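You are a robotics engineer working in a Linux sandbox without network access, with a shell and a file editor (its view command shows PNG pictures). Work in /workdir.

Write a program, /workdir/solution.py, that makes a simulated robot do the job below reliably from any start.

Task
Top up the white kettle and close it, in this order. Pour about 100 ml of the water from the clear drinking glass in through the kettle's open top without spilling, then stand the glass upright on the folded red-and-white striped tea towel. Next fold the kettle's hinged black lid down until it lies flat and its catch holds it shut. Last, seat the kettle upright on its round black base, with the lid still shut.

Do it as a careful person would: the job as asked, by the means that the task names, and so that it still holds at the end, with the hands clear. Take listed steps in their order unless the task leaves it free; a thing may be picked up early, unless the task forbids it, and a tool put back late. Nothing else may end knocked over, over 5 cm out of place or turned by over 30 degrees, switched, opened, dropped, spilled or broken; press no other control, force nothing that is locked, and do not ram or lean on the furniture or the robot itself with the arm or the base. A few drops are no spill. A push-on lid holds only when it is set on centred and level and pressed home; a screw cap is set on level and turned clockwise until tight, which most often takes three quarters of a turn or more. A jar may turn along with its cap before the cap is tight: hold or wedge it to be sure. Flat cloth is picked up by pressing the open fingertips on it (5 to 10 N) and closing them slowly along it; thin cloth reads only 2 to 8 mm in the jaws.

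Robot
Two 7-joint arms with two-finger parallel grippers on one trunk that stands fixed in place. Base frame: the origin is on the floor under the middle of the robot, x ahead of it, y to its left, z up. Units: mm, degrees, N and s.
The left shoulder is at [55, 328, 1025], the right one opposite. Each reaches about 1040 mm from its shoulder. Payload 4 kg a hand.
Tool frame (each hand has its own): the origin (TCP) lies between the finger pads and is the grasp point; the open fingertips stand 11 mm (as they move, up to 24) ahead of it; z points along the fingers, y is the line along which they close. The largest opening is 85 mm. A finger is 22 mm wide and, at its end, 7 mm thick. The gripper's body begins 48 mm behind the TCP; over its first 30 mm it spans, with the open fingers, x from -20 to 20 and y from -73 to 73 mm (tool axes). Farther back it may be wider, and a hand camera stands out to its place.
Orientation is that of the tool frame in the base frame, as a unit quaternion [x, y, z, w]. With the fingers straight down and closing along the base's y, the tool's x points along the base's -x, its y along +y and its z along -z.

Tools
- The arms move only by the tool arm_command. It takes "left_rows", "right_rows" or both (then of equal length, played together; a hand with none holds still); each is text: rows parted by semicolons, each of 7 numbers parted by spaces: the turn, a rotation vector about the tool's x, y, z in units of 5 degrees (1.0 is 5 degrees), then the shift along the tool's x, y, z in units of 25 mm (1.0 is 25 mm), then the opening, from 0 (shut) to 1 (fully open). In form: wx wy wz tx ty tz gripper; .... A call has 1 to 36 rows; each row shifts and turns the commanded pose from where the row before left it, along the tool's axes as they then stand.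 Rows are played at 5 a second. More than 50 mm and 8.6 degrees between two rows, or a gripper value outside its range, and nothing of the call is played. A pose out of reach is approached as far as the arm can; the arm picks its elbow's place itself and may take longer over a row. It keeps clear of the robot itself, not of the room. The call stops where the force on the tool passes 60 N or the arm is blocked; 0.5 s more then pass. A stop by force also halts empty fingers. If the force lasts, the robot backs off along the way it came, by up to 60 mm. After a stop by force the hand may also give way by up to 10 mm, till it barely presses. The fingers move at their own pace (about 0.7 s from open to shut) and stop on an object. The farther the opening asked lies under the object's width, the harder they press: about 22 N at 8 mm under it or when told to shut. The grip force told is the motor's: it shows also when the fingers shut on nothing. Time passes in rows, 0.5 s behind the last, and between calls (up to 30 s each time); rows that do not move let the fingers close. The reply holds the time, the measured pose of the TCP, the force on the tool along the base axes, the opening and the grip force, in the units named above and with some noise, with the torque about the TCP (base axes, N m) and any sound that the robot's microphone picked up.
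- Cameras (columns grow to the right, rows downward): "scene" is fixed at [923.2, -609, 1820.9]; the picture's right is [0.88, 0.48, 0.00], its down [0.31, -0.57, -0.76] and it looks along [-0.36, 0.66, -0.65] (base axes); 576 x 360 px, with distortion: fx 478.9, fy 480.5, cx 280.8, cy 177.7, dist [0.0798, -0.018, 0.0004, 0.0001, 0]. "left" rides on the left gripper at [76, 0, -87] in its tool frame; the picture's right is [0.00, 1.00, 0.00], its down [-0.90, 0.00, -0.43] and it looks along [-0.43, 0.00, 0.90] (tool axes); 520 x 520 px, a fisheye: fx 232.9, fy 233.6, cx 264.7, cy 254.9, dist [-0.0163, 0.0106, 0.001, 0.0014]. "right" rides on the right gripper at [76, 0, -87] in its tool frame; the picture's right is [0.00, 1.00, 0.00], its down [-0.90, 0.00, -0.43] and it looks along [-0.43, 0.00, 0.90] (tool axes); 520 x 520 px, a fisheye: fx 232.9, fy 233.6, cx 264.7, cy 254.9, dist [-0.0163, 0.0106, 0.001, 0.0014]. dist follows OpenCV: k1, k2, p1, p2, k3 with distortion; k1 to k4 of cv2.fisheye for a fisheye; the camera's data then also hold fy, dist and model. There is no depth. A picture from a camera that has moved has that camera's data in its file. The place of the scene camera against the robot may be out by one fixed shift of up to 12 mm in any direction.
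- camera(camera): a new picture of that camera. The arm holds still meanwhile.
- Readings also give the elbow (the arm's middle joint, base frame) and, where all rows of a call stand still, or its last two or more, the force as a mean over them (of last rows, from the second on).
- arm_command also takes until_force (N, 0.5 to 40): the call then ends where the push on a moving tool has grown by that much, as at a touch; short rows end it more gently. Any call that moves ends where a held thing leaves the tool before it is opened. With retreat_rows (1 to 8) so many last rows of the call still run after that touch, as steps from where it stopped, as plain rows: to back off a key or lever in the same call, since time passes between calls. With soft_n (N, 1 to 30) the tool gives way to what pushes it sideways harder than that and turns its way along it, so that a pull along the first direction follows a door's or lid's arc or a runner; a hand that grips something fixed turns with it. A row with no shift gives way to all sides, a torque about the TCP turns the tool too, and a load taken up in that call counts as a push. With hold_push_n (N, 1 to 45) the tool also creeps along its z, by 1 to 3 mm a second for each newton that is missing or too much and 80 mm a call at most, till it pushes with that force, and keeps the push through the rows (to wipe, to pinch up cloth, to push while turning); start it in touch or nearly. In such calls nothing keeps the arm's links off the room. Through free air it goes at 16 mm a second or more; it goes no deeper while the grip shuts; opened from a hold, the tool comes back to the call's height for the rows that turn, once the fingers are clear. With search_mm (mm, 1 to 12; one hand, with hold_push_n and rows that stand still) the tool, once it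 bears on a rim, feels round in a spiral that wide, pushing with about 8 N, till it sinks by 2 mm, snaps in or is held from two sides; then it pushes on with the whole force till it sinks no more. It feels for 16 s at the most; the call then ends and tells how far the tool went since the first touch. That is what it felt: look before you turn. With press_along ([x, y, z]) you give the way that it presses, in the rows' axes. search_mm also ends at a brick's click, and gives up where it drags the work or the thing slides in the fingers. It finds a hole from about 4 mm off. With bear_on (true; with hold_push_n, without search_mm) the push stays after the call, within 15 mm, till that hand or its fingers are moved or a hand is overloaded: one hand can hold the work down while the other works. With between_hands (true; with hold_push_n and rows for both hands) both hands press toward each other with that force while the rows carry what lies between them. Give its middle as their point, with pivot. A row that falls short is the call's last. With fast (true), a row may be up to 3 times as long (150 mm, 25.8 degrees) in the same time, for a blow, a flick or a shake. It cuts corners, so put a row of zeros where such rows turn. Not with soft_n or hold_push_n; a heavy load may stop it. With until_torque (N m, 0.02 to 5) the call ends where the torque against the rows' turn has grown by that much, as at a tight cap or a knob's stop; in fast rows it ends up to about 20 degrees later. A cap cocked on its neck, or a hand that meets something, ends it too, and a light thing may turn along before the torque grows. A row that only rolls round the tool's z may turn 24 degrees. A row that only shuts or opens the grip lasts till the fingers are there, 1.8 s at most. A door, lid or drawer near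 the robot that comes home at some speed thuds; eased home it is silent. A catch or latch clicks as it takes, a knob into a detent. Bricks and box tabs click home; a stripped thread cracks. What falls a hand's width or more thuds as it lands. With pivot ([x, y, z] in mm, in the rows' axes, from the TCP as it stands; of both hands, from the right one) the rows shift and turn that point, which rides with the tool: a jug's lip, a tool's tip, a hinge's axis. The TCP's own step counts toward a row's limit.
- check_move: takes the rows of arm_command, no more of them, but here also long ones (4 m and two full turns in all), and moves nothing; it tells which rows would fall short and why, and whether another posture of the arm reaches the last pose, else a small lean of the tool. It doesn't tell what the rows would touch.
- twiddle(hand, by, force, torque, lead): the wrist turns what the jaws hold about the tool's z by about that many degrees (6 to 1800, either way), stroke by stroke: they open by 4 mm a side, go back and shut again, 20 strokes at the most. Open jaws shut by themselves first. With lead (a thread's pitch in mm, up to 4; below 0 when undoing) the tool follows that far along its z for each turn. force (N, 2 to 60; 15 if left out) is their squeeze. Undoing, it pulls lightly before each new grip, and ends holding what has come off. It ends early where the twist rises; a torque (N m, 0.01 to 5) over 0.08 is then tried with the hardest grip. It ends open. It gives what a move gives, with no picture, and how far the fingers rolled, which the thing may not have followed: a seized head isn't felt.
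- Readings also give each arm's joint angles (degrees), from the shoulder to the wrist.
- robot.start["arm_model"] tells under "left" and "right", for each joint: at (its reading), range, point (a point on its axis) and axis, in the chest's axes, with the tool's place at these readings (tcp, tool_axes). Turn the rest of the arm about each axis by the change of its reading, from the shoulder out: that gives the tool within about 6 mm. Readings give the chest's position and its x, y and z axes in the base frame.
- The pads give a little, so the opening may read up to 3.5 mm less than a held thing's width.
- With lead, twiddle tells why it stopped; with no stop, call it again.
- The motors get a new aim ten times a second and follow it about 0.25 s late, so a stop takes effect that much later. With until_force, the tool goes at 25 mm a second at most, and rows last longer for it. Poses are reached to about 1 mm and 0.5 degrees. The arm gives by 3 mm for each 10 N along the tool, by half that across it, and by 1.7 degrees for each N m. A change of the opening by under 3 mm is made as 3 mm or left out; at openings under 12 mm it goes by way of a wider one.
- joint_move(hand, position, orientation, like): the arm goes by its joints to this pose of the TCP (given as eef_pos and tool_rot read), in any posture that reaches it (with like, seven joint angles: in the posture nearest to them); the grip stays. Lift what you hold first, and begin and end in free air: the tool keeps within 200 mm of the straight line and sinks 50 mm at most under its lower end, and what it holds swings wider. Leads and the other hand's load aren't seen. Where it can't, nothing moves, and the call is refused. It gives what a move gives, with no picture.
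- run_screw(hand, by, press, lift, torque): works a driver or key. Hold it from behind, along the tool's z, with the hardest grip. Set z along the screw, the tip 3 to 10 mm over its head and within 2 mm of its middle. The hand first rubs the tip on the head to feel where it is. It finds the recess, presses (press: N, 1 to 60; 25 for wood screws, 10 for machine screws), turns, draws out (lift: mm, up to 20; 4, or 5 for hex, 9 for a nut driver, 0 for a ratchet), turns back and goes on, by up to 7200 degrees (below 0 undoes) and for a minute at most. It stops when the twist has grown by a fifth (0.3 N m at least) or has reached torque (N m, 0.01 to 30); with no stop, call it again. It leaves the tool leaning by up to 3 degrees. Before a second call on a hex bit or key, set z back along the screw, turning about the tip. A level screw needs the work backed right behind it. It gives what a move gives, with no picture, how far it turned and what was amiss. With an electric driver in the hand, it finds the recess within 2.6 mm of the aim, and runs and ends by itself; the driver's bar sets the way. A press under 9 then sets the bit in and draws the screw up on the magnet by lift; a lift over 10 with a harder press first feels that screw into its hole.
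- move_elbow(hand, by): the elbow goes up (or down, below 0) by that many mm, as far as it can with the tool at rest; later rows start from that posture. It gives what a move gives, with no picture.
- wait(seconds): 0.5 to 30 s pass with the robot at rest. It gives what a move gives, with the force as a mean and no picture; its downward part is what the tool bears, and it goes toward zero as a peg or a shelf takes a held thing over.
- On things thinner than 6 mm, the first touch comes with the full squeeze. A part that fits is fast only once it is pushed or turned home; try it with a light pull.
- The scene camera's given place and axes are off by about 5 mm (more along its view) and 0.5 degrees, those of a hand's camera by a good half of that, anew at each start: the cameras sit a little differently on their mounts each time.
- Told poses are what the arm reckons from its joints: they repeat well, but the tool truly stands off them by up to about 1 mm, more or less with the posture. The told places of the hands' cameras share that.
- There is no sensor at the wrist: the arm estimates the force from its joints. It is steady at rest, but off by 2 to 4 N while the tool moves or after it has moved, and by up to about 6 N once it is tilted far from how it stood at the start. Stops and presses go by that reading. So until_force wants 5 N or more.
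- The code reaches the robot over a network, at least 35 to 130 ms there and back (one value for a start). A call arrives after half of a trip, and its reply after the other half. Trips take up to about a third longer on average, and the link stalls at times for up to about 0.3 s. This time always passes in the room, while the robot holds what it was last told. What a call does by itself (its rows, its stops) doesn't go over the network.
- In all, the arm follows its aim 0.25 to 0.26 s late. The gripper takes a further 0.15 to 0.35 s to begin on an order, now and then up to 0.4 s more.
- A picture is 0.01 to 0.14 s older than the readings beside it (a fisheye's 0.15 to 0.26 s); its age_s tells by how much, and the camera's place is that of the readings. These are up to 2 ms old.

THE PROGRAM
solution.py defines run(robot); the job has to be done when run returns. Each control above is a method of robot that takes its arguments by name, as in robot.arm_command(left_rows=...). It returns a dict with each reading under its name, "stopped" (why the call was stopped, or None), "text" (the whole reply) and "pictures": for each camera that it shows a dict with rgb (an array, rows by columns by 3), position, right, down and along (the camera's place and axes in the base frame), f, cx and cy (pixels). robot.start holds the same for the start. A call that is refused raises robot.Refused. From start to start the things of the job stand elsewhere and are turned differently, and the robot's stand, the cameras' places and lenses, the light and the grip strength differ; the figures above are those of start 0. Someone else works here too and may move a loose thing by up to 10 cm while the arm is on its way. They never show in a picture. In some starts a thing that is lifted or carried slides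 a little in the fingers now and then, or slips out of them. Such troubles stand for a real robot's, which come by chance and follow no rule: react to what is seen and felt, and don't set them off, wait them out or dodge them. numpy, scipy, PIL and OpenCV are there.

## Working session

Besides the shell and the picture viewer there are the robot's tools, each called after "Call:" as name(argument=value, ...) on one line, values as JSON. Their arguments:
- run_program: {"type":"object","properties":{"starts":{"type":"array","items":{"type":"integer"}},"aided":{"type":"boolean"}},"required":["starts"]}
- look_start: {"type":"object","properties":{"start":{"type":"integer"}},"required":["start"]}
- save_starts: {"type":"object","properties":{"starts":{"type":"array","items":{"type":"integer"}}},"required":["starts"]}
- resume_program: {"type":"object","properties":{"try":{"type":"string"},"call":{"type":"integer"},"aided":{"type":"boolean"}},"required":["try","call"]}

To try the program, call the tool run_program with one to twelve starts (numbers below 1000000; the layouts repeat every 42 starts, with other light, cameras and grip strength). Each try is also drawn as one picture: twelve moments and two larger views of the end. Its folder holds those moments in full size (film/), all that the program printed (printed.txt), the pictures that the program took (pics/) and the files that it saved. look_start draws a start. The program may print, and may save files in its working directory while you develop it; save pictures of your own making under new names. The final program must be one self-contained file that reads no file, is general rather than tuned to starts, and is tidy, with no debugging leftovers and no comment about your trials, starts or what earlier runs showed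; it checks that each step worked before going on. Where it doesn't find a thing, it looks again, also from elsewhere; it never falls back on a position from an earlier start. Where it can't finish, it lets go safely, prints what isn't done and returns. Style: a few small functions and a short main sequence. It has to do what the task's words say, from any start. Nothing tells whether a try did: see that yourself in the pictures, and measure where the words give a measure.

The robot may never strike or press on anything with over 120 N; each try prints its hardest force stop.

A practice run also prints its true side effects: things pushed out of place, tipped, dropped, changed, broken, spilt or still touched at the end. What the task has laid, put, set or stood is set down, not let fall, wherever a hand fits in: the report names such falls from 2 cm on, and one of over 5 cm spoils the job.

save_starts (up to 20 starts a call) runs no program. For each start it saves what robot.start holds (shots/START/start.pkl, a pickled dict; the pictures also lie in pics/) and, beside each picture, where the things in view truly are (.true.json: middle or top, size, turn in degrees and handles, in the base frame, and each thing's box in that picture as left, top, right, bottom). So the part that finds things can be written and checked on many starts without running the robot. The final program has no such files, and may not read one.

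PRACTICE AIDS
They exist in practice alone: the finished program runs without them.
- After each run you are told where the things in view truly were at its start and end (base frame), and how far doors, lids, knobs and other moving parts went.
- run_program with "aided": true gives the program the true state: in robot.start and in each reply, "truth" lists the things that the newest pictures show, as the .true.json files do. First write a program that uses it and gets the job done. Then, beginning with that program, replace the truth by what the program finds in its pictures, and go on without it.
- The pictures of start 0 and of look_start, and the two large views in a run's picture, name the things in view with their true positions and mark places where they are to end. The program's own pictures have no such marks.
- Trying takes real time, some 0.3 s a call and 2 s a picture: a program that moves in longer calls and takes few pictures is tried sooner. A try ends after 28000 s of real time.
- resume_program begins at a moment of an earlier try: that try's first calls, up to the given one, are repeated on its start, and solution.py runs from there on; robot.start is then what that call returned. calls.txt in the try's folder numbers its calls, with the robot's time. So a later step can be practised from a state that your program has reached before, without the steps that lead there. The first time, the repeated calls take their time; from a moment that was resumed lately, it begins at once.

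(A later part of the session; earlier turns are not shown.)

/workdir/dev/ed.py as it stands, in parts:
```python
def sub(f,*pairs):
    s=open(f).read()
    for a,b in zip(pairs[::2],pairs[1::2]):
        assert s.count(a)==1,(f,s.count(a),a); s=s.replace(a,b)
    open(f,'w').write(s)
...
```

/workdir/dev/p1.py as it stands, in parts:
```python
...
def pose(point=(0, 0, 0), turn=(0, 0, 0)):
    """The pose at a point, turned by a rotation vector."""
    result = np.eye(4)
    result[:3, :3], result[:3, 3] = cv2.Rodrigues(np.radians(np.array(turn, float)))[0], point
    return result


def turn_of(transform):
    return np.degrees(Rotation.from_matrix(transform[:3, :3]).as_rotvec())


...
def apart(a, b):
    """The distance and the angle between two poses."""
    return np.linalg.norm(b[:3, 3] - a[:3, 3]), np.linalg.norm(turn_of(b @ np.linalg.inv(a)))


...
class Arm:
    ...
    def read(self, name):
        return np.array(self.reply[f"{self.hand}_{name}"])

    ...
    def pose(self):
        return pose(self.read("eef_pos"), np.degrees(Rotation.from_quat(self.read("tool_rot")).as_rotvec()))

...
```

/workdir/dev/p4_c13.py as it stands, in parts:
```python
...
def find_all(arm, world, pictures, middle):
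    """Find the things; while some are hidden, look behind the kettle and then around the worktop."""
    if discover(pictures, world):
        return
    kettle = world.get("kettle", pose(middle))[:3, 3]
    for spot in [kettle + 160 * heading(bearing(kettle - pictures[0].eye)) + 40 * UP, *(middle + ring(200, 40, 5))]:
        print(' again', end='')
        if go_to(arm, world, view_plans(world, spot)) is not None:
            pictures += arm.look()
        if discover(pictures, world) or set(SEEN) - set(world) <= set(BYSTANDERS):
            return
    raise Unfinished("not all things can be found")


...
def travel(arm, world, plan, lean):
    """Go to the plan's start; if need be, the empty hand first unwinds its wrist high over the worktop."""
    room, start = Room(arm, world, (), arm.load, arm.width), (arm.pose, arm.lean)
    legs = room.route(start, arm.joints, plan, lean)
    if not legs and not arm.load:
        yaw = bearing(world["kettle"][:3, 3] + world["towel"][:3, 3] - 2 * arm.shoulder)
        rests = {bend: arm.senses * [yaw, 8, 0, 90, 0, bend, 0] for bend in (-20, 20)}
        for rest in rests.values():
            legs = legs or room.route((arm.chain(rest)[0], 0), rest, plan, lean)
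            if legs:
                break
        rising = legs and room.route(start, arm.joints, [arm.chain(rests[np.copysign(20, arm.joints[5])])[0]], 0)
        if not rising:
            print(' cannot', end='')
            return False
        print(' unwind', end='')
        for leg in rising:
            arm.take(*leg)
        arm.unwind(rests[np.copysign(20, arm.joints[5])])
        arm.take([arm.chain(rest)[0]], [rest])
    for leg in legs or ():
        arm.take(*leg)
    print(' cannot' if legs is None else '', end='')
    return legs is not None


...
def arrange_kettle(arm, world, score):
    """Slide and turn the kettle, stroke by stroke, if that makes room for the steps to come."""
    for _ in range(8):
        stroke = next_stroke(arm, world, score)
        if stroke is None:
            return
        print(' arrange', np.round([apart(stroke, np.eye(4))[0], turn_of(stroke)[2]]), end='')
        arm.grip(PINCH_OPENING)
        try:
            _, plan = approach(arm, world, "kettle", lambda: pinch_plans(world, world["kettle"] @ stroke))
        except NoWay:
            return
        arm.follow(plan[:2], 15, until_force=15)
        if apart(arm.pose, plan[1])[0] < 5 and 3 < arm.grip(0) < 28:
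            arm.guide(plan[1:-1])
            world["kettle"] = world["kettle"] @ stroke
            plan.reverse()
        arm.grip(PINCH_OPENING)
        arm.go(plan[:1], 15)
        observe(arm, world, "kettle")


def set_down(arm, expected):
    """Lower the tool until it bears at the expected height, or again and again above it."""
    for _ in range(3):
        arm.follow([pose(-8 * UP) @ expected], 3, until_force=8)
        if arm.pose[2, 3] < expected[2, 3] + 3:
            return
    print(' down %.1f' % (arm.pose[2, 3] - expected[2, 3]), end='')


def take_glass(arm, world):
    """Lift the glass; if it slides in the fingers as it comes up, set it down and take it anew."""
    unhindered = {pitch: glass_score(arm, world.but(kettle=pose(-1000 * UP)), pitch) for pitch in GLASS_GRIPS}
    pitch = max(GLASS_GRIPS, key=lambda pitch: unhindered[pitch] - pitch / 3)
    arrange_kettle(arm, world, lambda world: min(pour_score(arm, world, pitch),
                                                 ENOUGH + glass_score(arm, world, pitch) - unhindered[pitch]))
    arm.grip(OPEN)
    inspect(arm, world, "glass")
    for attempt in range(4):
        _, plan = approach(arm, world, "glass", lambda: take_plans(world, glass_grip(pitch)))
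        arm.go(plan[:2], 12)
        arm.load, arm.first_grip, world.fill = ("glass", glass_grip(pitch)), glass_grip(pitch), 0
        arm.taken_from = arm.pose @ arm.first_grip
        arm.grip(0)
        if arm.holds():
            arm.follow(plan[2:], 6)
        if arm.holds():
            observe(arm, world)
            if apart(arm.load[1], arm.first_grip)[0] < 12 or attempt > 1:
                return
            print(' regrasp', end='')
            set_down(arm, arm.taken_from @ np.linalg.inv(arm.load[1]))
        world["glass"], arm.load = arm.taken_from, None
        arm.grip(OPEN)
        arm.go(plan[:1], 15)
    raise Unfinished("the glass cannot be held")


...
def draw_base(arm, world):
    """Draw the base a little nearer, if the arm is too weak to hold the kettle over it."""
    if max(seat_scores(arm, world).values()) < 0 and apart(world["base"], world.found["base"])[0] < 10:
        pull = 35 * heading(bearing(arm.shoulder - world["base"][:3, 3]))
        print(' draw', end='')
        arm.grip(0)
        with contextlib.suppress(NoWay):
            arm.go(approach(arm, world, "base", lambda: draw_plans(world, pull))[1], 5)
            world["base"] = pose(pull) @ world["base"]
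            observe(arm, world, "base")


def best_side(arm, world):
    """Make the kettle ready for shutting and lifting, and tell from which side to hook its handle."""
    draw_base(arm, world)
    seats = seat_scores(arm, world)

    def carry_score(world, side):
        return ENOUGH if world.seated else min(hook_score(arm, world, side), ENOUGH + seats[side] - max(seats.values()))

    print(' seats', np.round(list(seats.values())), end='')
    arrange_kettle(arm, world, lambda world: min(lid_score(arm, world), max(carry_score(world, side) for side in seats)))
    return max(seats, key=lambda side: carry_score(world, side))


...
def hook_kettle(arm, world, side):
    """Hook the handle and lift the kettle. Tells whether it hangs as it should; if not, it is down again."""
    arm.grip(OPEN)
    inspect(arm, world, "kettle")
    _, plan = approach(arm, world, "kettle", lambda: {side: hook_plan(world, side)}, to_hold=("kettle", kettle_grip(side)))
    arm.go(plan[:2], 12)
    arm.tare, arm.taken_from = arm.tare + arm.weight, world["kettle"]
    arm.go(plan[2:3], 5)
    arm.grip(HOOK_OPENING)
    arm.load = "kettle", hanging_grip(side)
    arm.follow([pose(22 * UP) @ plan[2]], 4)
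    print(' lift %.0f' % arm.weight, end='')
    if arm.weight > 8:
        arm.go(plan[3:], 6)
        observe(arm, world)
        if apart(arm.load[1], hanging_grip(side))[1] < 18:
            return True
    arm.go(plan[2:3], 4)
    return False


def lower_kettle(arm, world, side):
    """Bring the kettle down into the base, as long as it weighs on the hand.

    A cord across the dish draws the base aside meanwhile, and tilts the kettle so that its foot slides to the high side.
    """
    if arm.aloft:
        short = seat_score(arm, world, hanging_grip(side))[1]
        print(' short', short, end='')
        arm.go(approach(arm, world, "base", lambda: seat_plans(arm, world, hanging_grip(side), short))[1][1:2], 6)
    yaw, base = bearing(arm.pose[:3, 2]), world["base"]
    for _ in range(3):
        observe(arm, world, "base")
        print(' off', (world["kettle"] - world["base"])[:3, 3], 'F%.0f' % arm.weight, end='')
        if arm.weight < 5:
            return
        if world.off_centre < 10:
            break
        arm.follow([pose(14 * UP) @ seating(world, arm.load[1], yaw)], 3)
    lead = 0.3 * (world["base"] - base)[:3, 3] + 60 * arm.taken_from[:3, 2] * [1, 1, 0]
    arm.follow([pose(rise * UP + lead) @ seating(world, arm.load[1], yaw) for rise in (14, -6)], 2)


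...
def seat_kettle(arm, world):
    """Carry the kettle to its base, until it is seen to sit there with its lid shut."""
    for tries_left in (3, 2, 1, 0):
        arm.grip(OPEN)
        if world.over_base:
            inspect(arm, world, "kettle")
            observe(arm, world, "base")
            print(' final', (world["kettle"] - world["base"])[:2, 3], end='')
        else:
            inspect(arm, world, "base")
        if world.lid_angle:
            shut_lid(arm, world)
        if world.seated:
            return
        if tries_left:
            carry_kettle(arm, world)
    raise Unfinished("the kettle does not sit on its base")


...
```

```bash
cd /workdir/dev; cat > mk.sh <<'E'
cd /workdir/dev; cat p1.py p2a.py p2b.py p3.py p2c.py p2d.py p4.py > ../solution.py; python -m py_compile ../solution.py; rm -rf ../__pycache__
E
python - <<'E'
from ed import *
sub('p4.py',
"        print(' again', end='')\n","",
"            print(' cannot', end='')\n            return False","            return False",
"        print(' unwind', end='')\n","",
"    print(' cannot' if legs is None else '', end='')\n","",
"        print(' arrange', np.round([apart(stroke, np.eye(4))[0], turn_of(stroke)[2]]), end='')\n","",
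"    print(' down %.1f' % (arm.pose[2, 3] - expected[2, 3]), end='')\n","",
"            print(' regrasp', end='')\n","",
"        print(' draw', end='')\n","",
"    print(' seats', np.round(list(seats.values())), end='')\n","",
"    print(' lift %.0f' % arm.weight, end='')\n","",
"        print(' short', short, end='')\n","",
"""        print(' off', (world["kettle"] - world["base"])[:3, 3], 'F%.0f' % arm.weight, end='')\n""","",
"""            print(' final', (world["kettle"] - world["base"])[:2, 3], end='')\n""","",
)
E
grep -n "print" p*.py | grep -v "_c\|_old\|region\|pv.py"; sh mk.sh; python -m pyflakes ../solution.py 2>&1 | head; wc ../solution.py
python - <<'E'
import re,ast
s=open('/workdir/solution.py').read()
t=ast.parse(s)
names=[]
for n in ast.walk(t):
    if isinstance(n,(ast.FunctionDef,ast.ClassDef)): names.append(n.name)
for n in t.body:
    if isinstance(n,ast.Assign):
        for x in ast.walk(n.targets[0]):
            if isinstance(x,ast.Name): names.append(x.id)
for n in ast.walk(t):
    if isinstance(n,ast.Attribute) and isinstance(n.ctx,ast.Store): names.append(n.attr)
for n in sorted(set(names)):
    c=len(re.findall(r'\b'+n+r'\b',s))
    if c<2: print('unused',n)
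print(max(len(l) for l in s.split('\n')))
E
```

```text
p4.py:61:    footprints = np.vstack([placed(world[name], SHAPES[name]) for name in world if name not in BYSTANDERS])
p4.py:62:    world.walls = normals, np.maximum(distances, np.max(footprints @ normals.T, 0) + 2)
p4.py:231:    print(f"About {poured:.0f} ml were poured.")
p4.py:399:            print(f"Trouble: {trouble}.")
p4.py:416:        print(f"Trouble: {trouble}.")
p4.py:417:    print("Not done: " + ", ".join(STEPS[step] for step in to_do) + "." if to_do else "All done.")
python3.13: No module named pyflakes
 1620  9495 76383 ../solution.py
unused run
130
```

Call:
run_program(starts=[12600,12601,12602,12603,12604,12605,12606,12607,12608,12609,12610,12611])

```text
start 12600: the program ran to its end; ended at 518 s after 367 calls; force stops 0; side effects: none; picture: runs/068_start12600/film.png
truly, at the start (base frame, mm): drinking glass middle [615.0, -91.0, 956.0], turned 109.0 degrees; kettle middle [823.0, 133.0, 1008.0], turned -12.0 degrees; folded tea towel middle [562.0, 224.0, 918.0], turned 54.0 degrees; kettle lid middle [844.0, 129.0, 1166.0], turned to 81.8 degrees (shut 0.0, open 82.0)
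truly, at the end (base frame, mm): drinking glass middle [562.0, 225.0, 973.0], turned 138.0 degrees; kettle middle [959.0, 324.0, 1028.0], turned 116.0 degrees; folded tea towel middle [562.0, 224.0, 918.0], turned 54.0 degrees; kettle lid middle [964.0, 297.0, 1129.0], turned to -0.0 degrees (shut 0.0, open 82.0); kettle base middle [980.0, 296.0, 921.0], turned 18.0 degrees; kettle base cord middle [1022.0, 258.0, 956.0]; kettle base plug middle [1088.0, 140.0, 1080.0], turned -90.0 degrees; top kitchen unit drawer middle [725.0, 199.0, 787.0], slid to 0.0 (shut 0.0, open 475.0); empty condensed milk tin middle [1030.0, 30.0, 951.0], turned -180.0 degrees; washing-up liquid cap middle [1008.0, -69.0, 1091.0], turned -90.0 degrees; bottle of washing-up liquid middle [1008.0, -69.0, 1002.0], turned -90.0 degrees
truly, parts that move: kettle lid turns from 0 (shut) to 82 (open) degrees: 81.8 at the start, -0 to 82 on the way, -0 at the end; kettle switch turns from 0 (shut) to 14 (open) degrees: 0 at the start, 0 to 0 on the way, 0 at the end; top kitchen unit drawer slides from 0 (shut) to 475 (open) mm: 0 at the start, 0 to 0 on the way, 0 at the end; second kitchen unit drawer slides from 0 (shut) to 475 (open) mm: 0 at the start, 0 to 0 on the way, 0 at the end
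About 100 ml were poured.
All done.

start 12601: the program ran to its end; ended at 713 s after 517 calls; force stops 0; side effects: none; picture: runs/068_start12601/film.png
truly, at the start (base frame, mm): drinking glass middle [608.0, 65.0, 956.0], turned 143.0 degrees; kettle middle [881.0, -23.0, 1008.0], turned 89.0 degrees; folded tea towel middle [604.0, 340.0, 918.0], turned 143.0 degrees; kettle lid middle [880.0, -1.0, 1166.0], turned to 81.8 degrees (shut 0.0, open 82.0); kettle base top [953.0, 324.0, 927.0], turned -107.0 degrees
truly, at the end (base frame, mm): drinking glass middle [602.0, 339.0, 973.0], turned 176.0 degrees; kettle middle [934.0, 348.0, 1024.0], turned 115.0 degrees; folded tea towel middle [604.0, 340.0, 918.0], turned 143.0 degrees; kettle lid middle [945.0, 322.0, 1125.0], turned to -0.0 degrees (shut 0.0, open 82.0); kettle base middle [951.0, 323.0, 921.0], turned -18.0 degrees; kettle base cord middle [1048.0, 277.0, 962.0]; kettle base plug middle [1088.0, 140.0, 1080.0], turned -90.0 degrees; top kitchen unit drawer middle [725.0, 199.0, 787.0], slid to 0.0 (shut 0.0, open 475.0); empty condensed milk tin middle [1030.0, 30.0, 951.0], turned -180.0 degrees; washing-up liquid cap middle [1008.0, -69.0, 1091.0], turned -90.0 degrees; bottle of washing-up liquid middle [1008.0, -69.0, 1002.0], turned -90.0 degrees; second kitchen unit drawer middle [725.0, 199.0, 642.0], slid to 0.0 (shut 0.0, open 475.0)
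truly, parts that move: kettle lid turns from 0 (shut) to 82 (open) degrees: 81.8 at the start, -0 to 82 on the way, -0 at the end; top kitchen unit drawer slides from 0 (shut) to 475 (open) mm: 0 at the start, 0 to 0 on the way, 0 at the end; kettle switch turns from 0 (shut) to 14 (open) degrees: 0 at the start, 0 to 0 on the way, 0 at the end; second kitchen unit drawer slides from 0 (shut) to 475 (open) mm: 0 at the start, 0 to 0 on the way, 0 at the end; tap spout turns from 0 (shut) to 60 (open) degrees: 0 at the start, 0 to 0 on the way, 0 at the end; tap lever turns from 0 (shut) to 40 (open) degrees: -0 at the start, -0 to -0 on the way, -0 at the end
About 97 ml were poured.
All done.

start 12602: the program ran to its end; ended at 370 s after 275 calls; force stops 0; side effects: none; picture: runs/068_start12602/film.png
truly, at the start (base frame, mm): drinking glass middle [715.0, 531.0, 956.0], turned -93.0 degrees; kettle middle [395.0, 530.0, 1008.0], turned -100.0 degrees; folded tea towel middle [156.0, 651.0, 918.0], turned -43.0 degrees; kettle lid middle [392.0, 509.0, 1166.0], turned to 81.8 degrees (shut 0.0, open 82.0); kettle base top [343.0, 811.0, 927.0], turned -138.0 degrees; kettle switch middle [296.0, 524.0, 932.0], turned to 0.0 degrees (shut 0.0, open 14.0); top kitchen unit drawer middle [408.0, 618.0, 787.0], slid to 0.0 (shut 0.0, open 475.0)
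truly, at the end (base frame, mm): drinking glass middle [155.0, 648.0, 973.0], turned -34.0 degrees; kettle middle [375.0, 803.0, 1024.0], turned -13.0 degrees; folded tea towel middle [156.0, 651.0, 918.0], turned -43.0 degrees; kettle lid middle [348.0, 810.0, 1125.0], turned to -0.0 degrees (shut 0.0, open 82.0); kettle switch middle [378.0, 704.0, 948.0], turned to 0.0 degrees (shut 0.0, open 14.0); kettle base middle [343.0, 811.0, 921.0], turned -48.0 degrees; top kitchen unit drawer middle [408.0, 618.0, 787.0], slid to 0.0 (shut 0.0, open 475.0); kettle base cord middle [570.0, 837.0, 958.0]; kettle base plug middle [705.0, 833.0, 1080.0], turned -45.0 degrees; second kitchen unit drawer middle [408.0, 618.0, 642.0], slid to 0.0 (shut 0.0, open 475.0); empty condensed milk tin middle [742.0, 714.0, 951.0], turned -135.0 degrees
truly, parts that move: kettle lid turns from 0 (shut) to 82 (open) degrees: 81.8 at the start, -0 to 82 on the way, -0 at the end; kettle switch turns from 0 (shut) to 14 (open) degrees: 0 at the start, 0 to 0 on the way, 0 at the end; top kitchen unit drawer slides from 0 (shut) to 475 (open) mm: 0 at the start, 0 to 0 on the way, 0 at the end; tap spout turns from 0 (shut) to 60 (open) degrees: 0 at the start, 0 to 0 on the way, 0 at the end; tap lever turns from 0 (shut) to 40 (open) degrees: -0 at the start, -0 to -0 on the way, -0 at the end; second kitchen unit drawer slides from 0 (shut) to 475 (open) mm: 0 at the start, 0 to 0 on the way, 0 at the end
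About 103 ml were poured.
All done.

start 12603: the program ran to its end; ended at 367 s after 247 calls; force stops 0; side effects: none; picture: runs/068_start12603/film.png
truly, at the start (base frame, mm): drinking glass middle [616.0, -38.0, 956.0], turned 75.0 degrees; kettle middle [870.0, 63.0, 1008.0], turned -98.0 degrees; folded tea towel middle [626.0, 202.0, 918.0], turned 30.0 degrees; kettle lid middle [868.0, 41.0, 1166.0], turned to 81.8 degrees (shut 0.0, open 82.0); kettle base top [897.0, 303.0, 927.0], turned 85.0 degrees
truly, at the end (base frame, mm): drinking glass middle [622.0, 201.0, 973.0], turned 84.0 degrees; kettle middle [885.0, 271.0, 1024.0], turned -110.0 degrees; folded tea towel middle [626.0, 202.0, 918.0], turned 30.0 degrees; kettle lid middle [895.0, 297.0, 1125.0], turned to -0.0 degrees (shut 0.0, open 82.0); kettle base top [897.0, 303.0, 927.0], turned 85.0 degrees; kettle switch middle [786.0, 281.0, 948.0], turned to 0.0 degrees (shut 0.0, open 14.0); kettle base middle [897.0, 303.0, 921.0], turned 175.0 degrees; kettle base cord middle [960.0, 153.0, 974.0]; top kitchen unit drawer middle [725.0, 199.0, 787.0], slid to 0.0 (shut 0.0, open 475.0); kettle base plug middle [1088.0, 140.0, 1080.0], turned -90.0 degrees; empty condensed milk tin middle [1030.0, 30.0, 951.0], turned -180.0 degrees; washing-up liquid cap middle [1008.0, -69.0, 1091.0], turned -90.0 degrees; bottle of washing-up liquid middle [1008.0, -69.0, 1002.0], turned -90.0 degrees; second kitchen unit drawer middle [725.0, 199.0, 642.0], slid to 0.0 (shut 0.0, open 475.0)
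truly, parts that move: kettle lid turns from 0 (shut) to 82 (open) degrees: 81.8 at the start, -0 to 82 on the way, -0 at the end; kettle switch turns from 0 (shut) to 14 (open) degrees: 0 at the start, 0 to 0 on the way, 0 at the end; top kitchen unit drawer slides from 0 (shut) to 475 (open) mm: 0 at the start, 0 to 0 on the way, 0 at the end; second kitchen unit drawer slides from 0 (shut) to 475 (open) mm: 0 at the start, 0 to 0 on the way, 0 at the end; tap spout turns from 0 (shut) to 60 (open) degrees: 0 at the start, 0 to 0 on the way, 0 at the end
About 102 ml were poured.
All done.

start 12604: the program ran to its end; ended at 332 s after 231 calls; force stops 0; side effects: none; picture: runs/068_start12604/film.png
truly, at the start (base frame, mm): drinking glass middle [640.0, -130.0, 956.0], turned -3.0 degrees; kettle middle [864.0, 2.0, 1008.0], turned -98.0 degrees; folded tea towel middle [605.0, 136.0, 918.0], turned -46.0 degrees; kettle lid middle [861.0, -20.0, 1166.0], turned to 81.8 degrees (shut 0.0, open 82.0); kettle base top [888.0, 303.0, 927.0], turned 54.0 degrees
truly, at the end (base frame, mm): drinking glass middle [604.0, 136.0, 973.0], turned 6.0 degrees; kettle middle [882.0, 270.0, 1024.0], turned -108.0 degrees; folded tea towel middle [605.0, 136.0, 918.0], turned -46.0 degrees; kettle lid middle [891.0, 297.0, 1125.0], turned to -0.0 degrees (shut 0.0, open 82.0); kettle switch middle [783.0, 277.0, 948.0], turned to 0.0 degrees (shut 0.0, open 14.0); kettle base middle [888.0, 303.0, 921.0], turned 144.0 degrees; kettle base cord middle [943.0, 188.0, 975.0]; top kitchen unit drawer middle [725.0, 199.0, 787.0], slid to 0.0 (shut 0.0, open 475.0); kettle base plug middle [1088.0, 140.0, 1080.0], turned -90.0 degrees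; empty condensed milk tin middle [1030.0, 30.0, 951.0], turned -180.0 degrees; washing-up liquid cap middle [1008.0, -69.0, 1091.0], turned -90.0 degrees; bottle of washing-up liquid middle [1008.0, -69.0, 1002.0], turned -90.0 degrees; second kitchen unit drawer middle [725.0, 199.0, 642.0], slid to 0.0 (shut 0.0, open 475.0)
truly, parts that move: kettle lid turns from 0 (shut) to 82 (open) degrees: 81.8 at the start, -0 to 81.9 on the way, -0 at the end; kettle switch turns from 0 (shut) to 14 (open) degrees: 0 at the start, 0 to 0 on the way, 0 at the end; top kitchen unit drawer slides from 0 (shut) to 475 (open) mm: 0 at the start, 0 to 0 on the way, 0 at the end; second kitchen unit drawer slides from 0 (shut) to 475 (open) mm: 0 at the start, 0 to 0 on the way, 0 at the end; tap spout turns from 0 (shut) to 60 (open) degrees: 0 at the start, 0 to 0 on the way, 0 at the end
About 97 ml were poured.
All done.

start 12605: the program ran to its end; ended at 581 s after 375 calls; force stops 0; side effects: none; picture: runs/068_start12605/film.png
truly, at the start (base frame, mm): drinking glass middle [655.0, 134.0, 956.0], turned 72.0 degrees; kettle middle [914.0, 33.0, 1008.0], turned -89.0 degrees; folded tea towel middle [646.0, 362.0, 918.0], turned 129.0 degrees; kettle lid middle [915.0, 11.0, 1166.0], turned to 81.8 degrees (shut 0.0, open 82.0); kettle base top [934.0, 329.0, 927.0], turned 163.0 degrees
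truly, at the end (base frame, mm): drinking glass middle [642.0, 360.0, 973.0], turned 103.0 degrees; kettle middle [908.0, 351.0, 1024.0], turned 134.0 degrees; folded tea towel middle [646.0, 362.0, 918.0], turned 129.0 degrees; kettle lid middle [926.0, 330.0, 1125.0], turned to -0.0 degrees (shut 0.0, open 82.0); kettle base middle [934.0, 329.0, 921.0], turned -107.0 degrees; kettle base cord middle [1075.0, 176.0, 943.0]; top kitchen unit drawer middle [775.0, 199.0, 787.0], slid to 0.0 (shut 0.0, open 475.0); kettle base plug middle [1138.0, 140.0, 1080.0], turned -90.0 degrees; empty condensed milk tin middle [1080.0, 30.0, 951.0], turned -180.0 degrees; bottle of washing-up liquid middle [1058.0, -69.0, 1002.0], turned -90.0 degrees; second kitchen unit drawer middle [775.0, 199.0, 642.0], slid to 0.0 (shut 0.0, open 475.0)
truly, parts that move: kettle lid turns from 0 (shut) to 82 (open) degrees: 81.8 at the start, -0 to 81.9 on the way, -0 at the end; kettle switch turns from 0 (shut) to 14 (open) degrees: 0 at the start, 0 to 0 on the way, 0 at the end; top kitchen unit drawer slides from 0 (shut) to 475 (open) mm: 0 at the start, 0 to 0 on the way, 0 at the end; second kitchen unit drawer slides from 0 (shut) to 475 (open) mm: 0 at the start, 0 to 0 on the way, 0 at the end; tap spout turns from 0 (shut) to 60 (open) degrees: 0 at the start, 0 to 0 on the way, 0 at the end
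About 100 ml were poured.
All done.

start 12606: the program ran to its end; ended at 491 s after 348 calls; force stops 0; side effects: none; picture: runs/068_start12606/film.png
truly, at the start (base frame, mm): drinking glass middle [578.0, -30.0, 956.0], turned 70.0 degrees; kettle middle [781.0, 143.0, 1008.0], turned 2.0 degrees; folded tea towel middle [705.0, 362.0, 918.0], turned 129.0 degrees; kettle lid middle [803.0, 144.0, 1166.0], turned to 81.8 degrees (shut 0.0, open 82.0); kettle base top [926.0, 457.0, 927.0], turned -180.0 degrees
truly, at the end (base frame, mm): drinking glass middle [702.0, 364.0, 973.0], turned 79.0 degrees; kettle middle [949.0, 429.0, 1024.0], turned -50.0 degrees; folded tea towel middle [705.0, 362.0, 918.0], turned 129.0 degrees; kettle lid middle [931.0, 450.0, 1125.0], turned to -0.0 degrees (shut 0.0, open 82.0); kettle base top [926.0, 457.0, 927.0], turned -180.0 degrees; kettle switch middle [890.0, 348.0, 948.0], turned to 0.0 degrees (shut 0.0, open 14.0); kettle base middle [926.0, 457.0, 921.0], turned -90.0 degrees; kettle base cord middle [1051.0, 301.0, 951.0]; kettle base plug middle [1088.0, 190.0, 1080.0], turned -90.0 degrees; top kitchen unit drawer middle [725.0, 249.0, 787.0], slid to 0.0 (shut 0.0, open 475.0); empty condensed milk tin middle [1030.0, 80.0, 951.0], turned -180.0 degrees; washing-up liquid cap middle [1008.0, -19.0, 1091.0], turned -90.0 degrees; bottle of washing-up liquid middle [1008.0, -19.0, 1002.0], turned -90.0 degrees
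truly, parts that move: kettle lid turns from 0 (shut) to 82 (open) degrees: 81.8 at the start, -0 to 81.9 on the way, -0 at the end; kettle switch turns from 0 (shut) to 14 (open) degrees: 0 at the start, 0 to 0 on the way, 0 at the end; top kitchen unit drawer slides from 0 (shut) to 475 (open) mm: 0 at the start, 0 to 0 on the way, 0 at the end; second kitchen unit drawer slides from 0 (shut) to 475 (open) mm: 0 at the start, 0 to 0 on the way, 0 at the end; tap spout turns from 0 (shut) to 60 (open) degrees: 0 at the start, 0 to 0 on the way, 0 at the end
About 101 ml were poured.
All done.

start 12607: the program ran to its end; ended at 344 s after 217 calls; force stops 0; side effects: none; picture: runs/068_start12607/film.png
truly, at the start (base frame, mm): drinking glass middle [649.0, -24.0, 956.0], turned -72.0 degrees; kettle middle [843.0, 109.0, 1008.0], turned -102.0 degrees; folded tea towel middle [571.0, 227.0, 918.0], turned -1.0 degrees; kettle lid middle [839.0, 88.0, 1166.0], turned to 81.8 degrees (shut 0.0, open 82.0); kettle base top [915.0, 357.0, 927.0], turned 89.0 degrees
truly, at the end (base frame, mm): drinking glass middle [567.0, 225.0, 973.0], turned -73.0 degrees; kettle middle [912.0, 326.0, 1024.0], turned -99.0 degrees; folded tea towel middle [571.0, 227.0, 918.0], turned -1.0 degrees; kettle lid middle [917.0, 354.0, 1125.0], turned to -0.0 degrees (shut 0.0, open 82.0); kettle switch middle [813.0, 317.0, 948.0], turned to 0.0 degrees (shut 0.0, open 14.0); kettle base middle [915.0, 357.0, 921.0], turned 179.0 degrees; kettle base cord middle [971.0, 196.0, 966.0]; top kitchen unit drawer middle [725.0, 249.0, 787.0], slid to 0.0 (shut 0.0, open 475.0); kettle base plug middle [1088.0, 190.0, 1080.0], turned -90.0 degrees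; empty condensed milk tin middle [1030.0, 80.0, 951.0], turned -180.0 degrees; washing-up liquid cap middle [1008.0, -19.0, 1091.0], turned -90.0 degrees; bottle of washing-up liquid middle [1008.0, -19.0, 1002.0], turned -90.0 degrees; second kitchen unit drawer middle [725.0, 249.0, 642.0], slid to 0.0 (shut 0.0, open 475.0)
truly, parts that move: kettle lid turns from 0 (shut) to 82 (open) degrees: 81.8 at the start, -0 to 81.8 on the way, -0 at the end; kettle switch turns from 0 (shut) to 14 (open) degrees: 0 at the start, 0 to 0 on the way, 0 at the end; top kitchen unit drawer slides from 0 (shut) to 475 (open) mm: 0 at the start, 0 to 0 on the way, 0 at the end; tap spout turns from 0 (shut) to 60 (open) degrees: 0 at the start, 0 to 0 on the way, 0 at the end; second kitchen unit drawer slides from 0 (shut) to 475 (open) mm: 0 at the start, 0 to 0 on the way, 0 at the end
About 99 ml were poured.
All done.

start 12608: the program ran to its end; ended at 556 s after 379 calls; force stops 0; side effects: none; picture: runs/068_start12608/film.png
truly, at the start (base frame, mm): drinking glass middle [676.0, 146.0, 956.0], turned -49.0 degrees; kettle middle [893.0, 94.0, 1008.0], turned 7.0 degrees; folded tea towel middle [625.0, 324.0, 918.0], turned 100.0 degrees; kettle lid middle [915.0, 97.0, 1166.0], turned to 81.8 degrees (shut 0.0, open 82.0); kettle base top [1003.0, 325.0, 927.0], turned -87.0 degrees
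truly, at the end (base frame, mm): drinking glass middle [625.0, 326.0, 973.0], turned -49.0 degrees; kettle middle [959.0, 345.0, 1027.0], turned 125.0 degrees; folded tea towel middle [625.0, 324.0, 918.0], turned 100.0 degrees; kettle lid middle [969.0, 322.0, 1128.0], turned to -0.0 degrees (shut 0.0, open 82.0); kettle base middle [977.0, 318.0, 921.0], turned -14.0 degrees; kettle base cord middle [1070.0, 262.0, 961.0]; kettle base plug middle [1138.0, 140.0, 1080.0], turned -90.0 degrees; top kitchen unit drawer middle [775.0, 199.0, 787.0], slid to 0.0 (shut 0.0, open 475.0); empty condensed milk tin middle [1080.0, 30.0, 951.0], turned -180.0 degrees; washing-up liquid cap middle [1058.0, -69.0, 1091.0], turned -90.0 degrees; bottle of washing-up liquid middle [1058.0, -69.0, 1002.0], turned -90.0 degrees
truly, parts that move: kettle lid turns from 0 (shut) to 82 (open) degrees: 81.8 at the start, -0 to 82 on the way, -0 at the end; top kitchen unit drawer slides from 0 (shut) to 475 (open) mm: 0 at the start, 0 to 0 on the way, 0 at the end; kettle switch turns from 0 (shut) to 14 (open) degrees: 0 at the start, 0 to 0 on the way, 0 at the end; second kitchen unit drawer slides from 0 (shut) to 475 (open) mm: 0 at the start, 0 to 0 on the way, 0 at the end
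About 96 ml were poured.
All done.

start 12609: the program ran to its end; ended at 382 s after 282 calls; force stops 0; side effects: none; picture: runs/068_start12609/film.png
truly, at the start (base frame, mm): drinking glass middle [673.0, -64.0, 956.0], turned 83.0 degrees; kettle middle [679.0, 100.0, 1008.0], turned -168.0 degrees; folded tea towel middle [612.0, 430.0, 918.0], turned -6.0 degrees; kettle lid middle [658.0, 95.0, 1166.0], turned to 81.8 degrees (shut 0.0, open 82.0); kettle base top [913.0, 342.0, 927.0], turned 4.0 degrees; kettle switch middle [636.0, 189.0, 932.0], turned to 0.0 degrees (shut 0.0, open 14.0)
truly, at the end (base frame, mm): drinking glass middle [616.0, 436.0, 973.0], turned 141.0 degrees; kettle middle [905.0, 365.0, 1027.0], turned 127.0 degrees; folded tea towel middle [612.0, 430.0, 918.0], turned -6.0 degrees; kettle lid middle [922.0, 348.0, 1128.0], turned to -0.0 degrees (shut 0.0, open 82.0); kettle base cord middle [963.0, 263.0, 959.0]; kettle base middle [924.0, 334.0, 921.0], turned 101.0 degrees; kettle base plug middle [1088.0, 190.0, 1080.0], turned -90.0 degrees; top kitchen unit drawer middle [725.0, 249.0, 787.0], slid to 0.0 (shut 0.0, open 475.0); empty condensed milk tin middle [1030.0, 80.0, 951.0], turned -180.0 degrees; washing-up liquid cap middle [1008.0, -19.0, 1091.0], turned -90.0 degrees; bottle of washing-up liquid middle [1008.0, -19.0, 1002.0], turned -90.0 degrees; second kitchen unit drawer middle [725.0, 249.0, 642.0], slid to 0.0 (shut 0.0, open 475.0)
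truly, parts that move: kettle lid turns from 0 (shut) to 82 (open) degrees: 81.8 at the start, -0 to 81.9 on the way, -0 at the end; kettle switch turns from 0 (shut) to 14 (open) degrees: 0 at the start, 0 to 0 on the way, 0 at the end; top kitchen unit drawer slides from 0 (shut) to 475 (open) mm: 0 at the start, 0 to 0 on the way, 0 at the end; second kitchen unit drawer slides from 0 (shut) to 475 (open) mm: 0 at the start, 0 to 0 on the way, 0 at the end
About 99 ml were poured.
All done.

start 12610: the program ran to its end; ended at 284 s after 201 calls; force stops 0; side effects: none; picture: runs/068_start12610/film.png
truly, at the start (base frame, mm): drinking glass middle [453.0, -473.0, 956.0], turned 138.0 degrees; kettle middle [638.0, -555.0, 1008.0], turned -147.0 degrees; folded tea towel middle [593.0, -257.0, 918.0], turned 89.0 degrees; kettle lid middle [620.0, -567.0, 1166.0], turned to 81.8 degrees (shut 0.0, open 82.0); kettle base top [903.0, -444.0, 927.0], turned -46.0 degrees; tap spout middle [366.0, -978.0, 1182.0], turned to 0.0 degrees (shut 0.0, open 60.0); sponge middle [255.0, -863.0, 756.0]
truly, at the end (base frame, mm): drinking glass middle [591.0, -257.0, 973.0], turned 42.0 degrees; kettle middle [886.0, -471.0, 1029.0], turned -149.0 degrees; folded tea towel middle [593.0, -257.0, 918.0], turned 89.0 degrees; kettle lid middle [915.0, -457.0, 1128.0], turned to -0.0 degrees (shut 0.0, open 82.0); kettle base top [903.0, -456.0, 927.0], turned -44.0 degrees; kettle switch middle [811.0, -401.0, 956.0], turned to 0.0 degrees (shut 0.0, open 14.0); kettle base middle [903.0, -456.0, 921.0], turned 46.0 degrees; kettle base cord middle [856.0, -532.0, 958.0]; kettle base plug middle [868.0, -670.0, 1080.0], turned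 -135.0 degrees; top kitchen unit drawer middle [653.0, -372.0, 787.0], slid to 0.0 (shut 0.0, open 475.0); empty condensed milk tin middle [750.0, -707.0, 951.0], turned 135.0 degrees; washing-up liquid cap middle [664.0, -762.0, 1091.0], turned -135.0 degrees
truly, parts that move: kettle lid turns from 0 (shut) to 82 (open) degrees: 81.8 at the start, -0 to 81.8 on the way, -0 at the end; tap spout turns from 0 (shut) to 60 (open) degrees: 0 at the start, 0 to 0 on the way, 0 at the end; kettle switch turns from 0 (shut) to 14 (open) degrees: 0 at the start, 0 to 0 on the way, 0 at the end; top kitchen unit drawer slides from 0 (shut) to 475 (open) mm: 0 at the start, 0 to 0 on the way, 0 at the end; second kitchen unit drawer slides from 0 (shut) to 475 (open) mm: 0 at the start, 0 to 0 on the way, 0 at the end
About 94 ml were poured.
All done.

start 12611: the program ran to its end; ended at 285 s after 209 calls; force stops 0; side effects: none; picture: runs/068_start12611/film.png
truly, at the start (base frame, mm): drinking glass middle [670.0, -66.0, 956.0], turned 63.0 degrees; kettle middle [840.0, 53.0, 1008.0], turned 97.0 degrees; folded tea towel middle [556.0, 152.0, 918.0], turned 6.0 degrees; kettle lid middle [837.0, 75.0, 1166.0], turned to 81.8 degrees (shut 0.0, open 82.0); kettle base top [880.0, 346.0, 927.0], turned 89.0 degrees
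truly, at the end (base frame, mm): drinking glass middle [556.0, 153.0, 973.0], turned 76.0 degrees; kettle middle [859.0, 368.0, 1024.0], turned 141.0 degrees; folded tea towel middle [556.0, 152.0, 918.0], turned 6.0 degrees; kettle lid middle [880.0, 350.0, 1125.0], turned to -0.0 degrees (shut 0.0, open 82.0); kettle base top [880.0, 346.0, 927.0], turned 89.0 degrees; kettle base cord middle [957.0, 176.0, 968.0]; kettle base middle [880.0, 346.0, 921.0], turned 179.0 degrees; top kitchen unit drawer middle [725.0, 199.0, 787.0], slid to 0.0 (shut 0.0, open 475.0); kettle base plug middle [1088.0, 140.0, 1080.0], turned -90.0 degrees; empty condensed milk tin middle [1030.0, 30.0, 951.0], turned -180.0 degrees; washing-up liquid cap middle [1008.0, -69.0, 1091.0], turned -90.0 degrees; bottle of washing-up liquid middle [1008.0, -69.0, 1002.0], turned -90.0 degrees; second kitchen unit drawer middle [725.0, 199.0, 642.0], slid to 0.0 (shut 0.0, open 475.0)
truly, parts that move: kettle lid turns from 0 (shut) to 82 (open) degrees: 81.8 at the start, -0 to 81.9 on the way, -0 at the end; kettle switch turns from 0 (shut) to 14 (open) degrees: 0 at the start, 0 to 0 on the way, 0 at the end; top kitchen unit drawer slides from 0 (shut) to 475 (open) mm: 0 at the start, 0 to 0 on the way, 0 at the end; second kitchen unit drawer slides from 0 (shut) to 475 (open) mm: 0 at the start, 0 to 0 on the way, 0 at the end; tap spout turns from 0 (shut) to 60 (open) degrees: 0 at the start, 0 to 0 on the way, 0 at the end
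About 95 ml were poured.
All done.
```

View /workdir/runs/068_start12610/film.png

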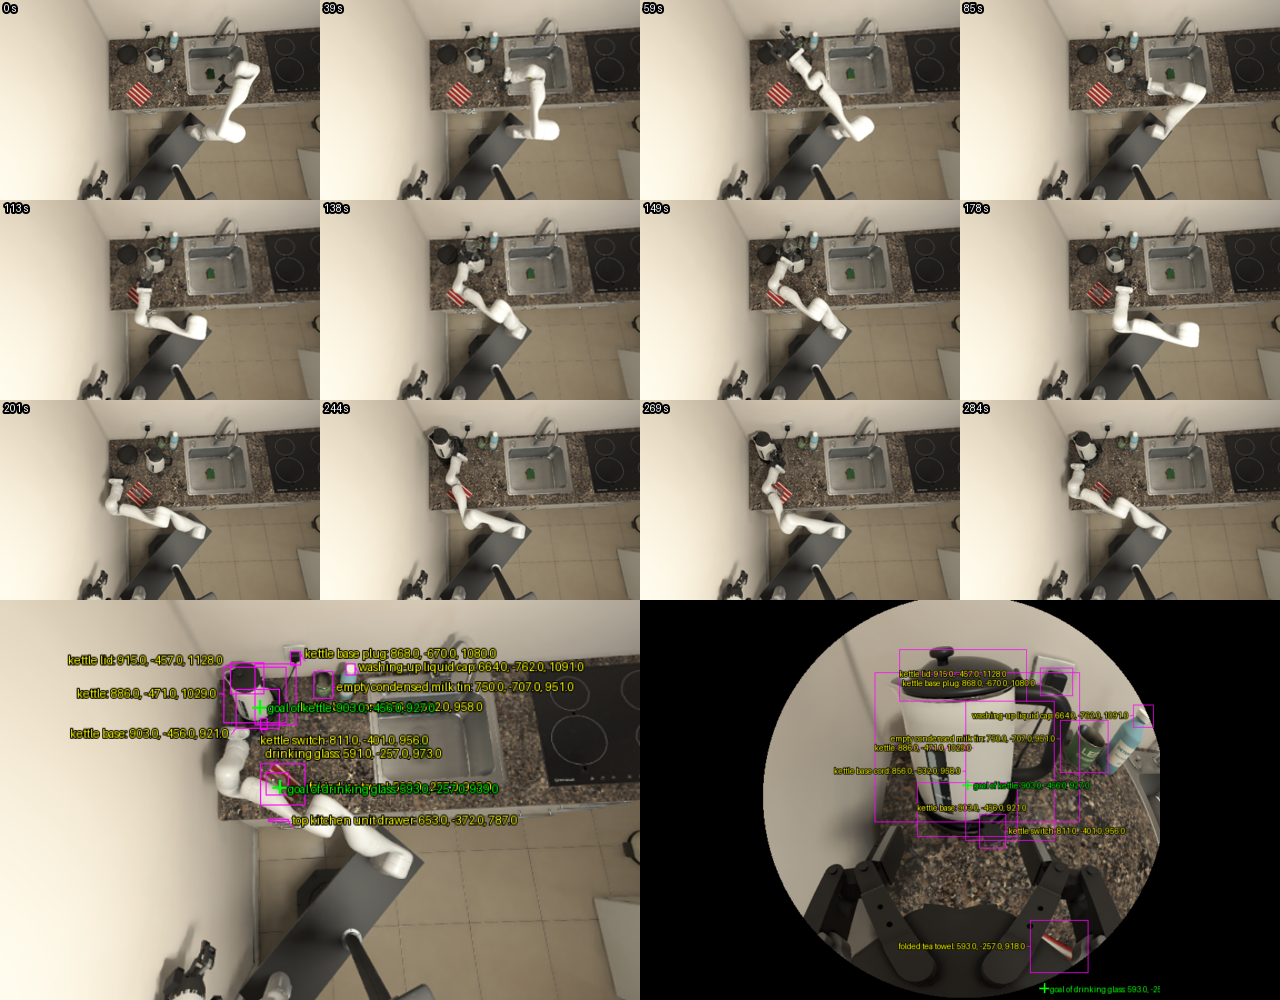

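```bash
cd /workdir; cp solution.py dev/final_068.py; ls runs/068_start12610 runs/068_start12610/film; ls runs/068_start12610/pics | tail -8
```

```text
runs/068_start12610:
calls.txt
film
film.png
pics
printed.txt
solution.py

runs/068_start12610/film:
00_0s.png
01_39s.png
02_59s.png
03_85s.png
04_113s.png
05_138s.png
06_149s.png
07_178s.png
08_201s.png
09_244s.png
10_269s.png
11_284s.png
218_right.json
218_right.png
219_scene.json
219_scene.png
221_right.json
221_right.png
222_scene.json
222_scene.png
```

```bash
cd /workdir/runs; head -c 1200 068_start12610/calls.txt; echo; echo ...; tail -5 068_start12610/calls.txt | cut -c1-300; cat 068_*/calls.txt | sed 's/[-0-9.]\+/N/g' | cut -c1-140 | sed 's/\(N \)\+/N /g' | sort | uniq -c | sort -rn | head -30
```

```text
1 1.4 s arm_command
2 4.1 s joint_move
3 6.7 s joint_move
4 9.3 s joint_move
5 10.1 s arm_command
6 11.4 s wait
7 11.5 s camera
8 11.6 s camera
9 13.8 s arm_command
10 15.1 s wait
11 15.1 s camera
12 15.2 s camera
13 18.8 s arm_command
14 20.1 s wait
15 20.2 s camera
16 20.3 s camera
17 34.0 s arm_command
18 35.8 s joint_move
19 37.5 s joint_move
20 39.2 s joint_move
21 40.5 s wait
22 40.6 s camera
23 40.7 s camera
24 43.9 s joint_move
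25 45.6 s joint_move
26 46.6 s joint_move
27 48.4 s joint_move
28 49.9 s joint_move
29 51.2 s joint_move
30 52.7 s joint_move
31 53.5 s joint_move
32 56.3 s joint_move
33 57.7 s joint_move
34 59.0 s joint_move
35 60.7 s joint_move
36 62.4 s joint_move
37 64.1 s joint_move
38 65.8 s joint_move
39 67.5 s joint_move
40 69.1 s joint_move
41 70.2 s joint_move
42 71.5 s wait
43 71.6 s camera
44 71.7 s camera
45 77.9 s arm_command
46 79.9 s arm_command
47 81.6 s arm_command
48 84.0 s arm_command
49 85.3 s wait
50 85.3 s camera
51 85.5 s camera
52 92.8 s joint_move
53 94.3 s joint_move
54 96.0 s joint_move
55 97.7 s joint_move
56 99.0 s joint_move
57 100.9 s joint_move
58 103.7 s joint_move
59 106.7 s joint_move
60 108.6 s joint_move
61 110.0 s joint_move
62
...
197 281.1 s camera
198 281.2 s camera
199 283.3 s wait
200 283.4 s camera
201 283.5 s camera
   1541 N s joint_move
    932 N s camera
    697 N s arm_command
    478 N s wait
```

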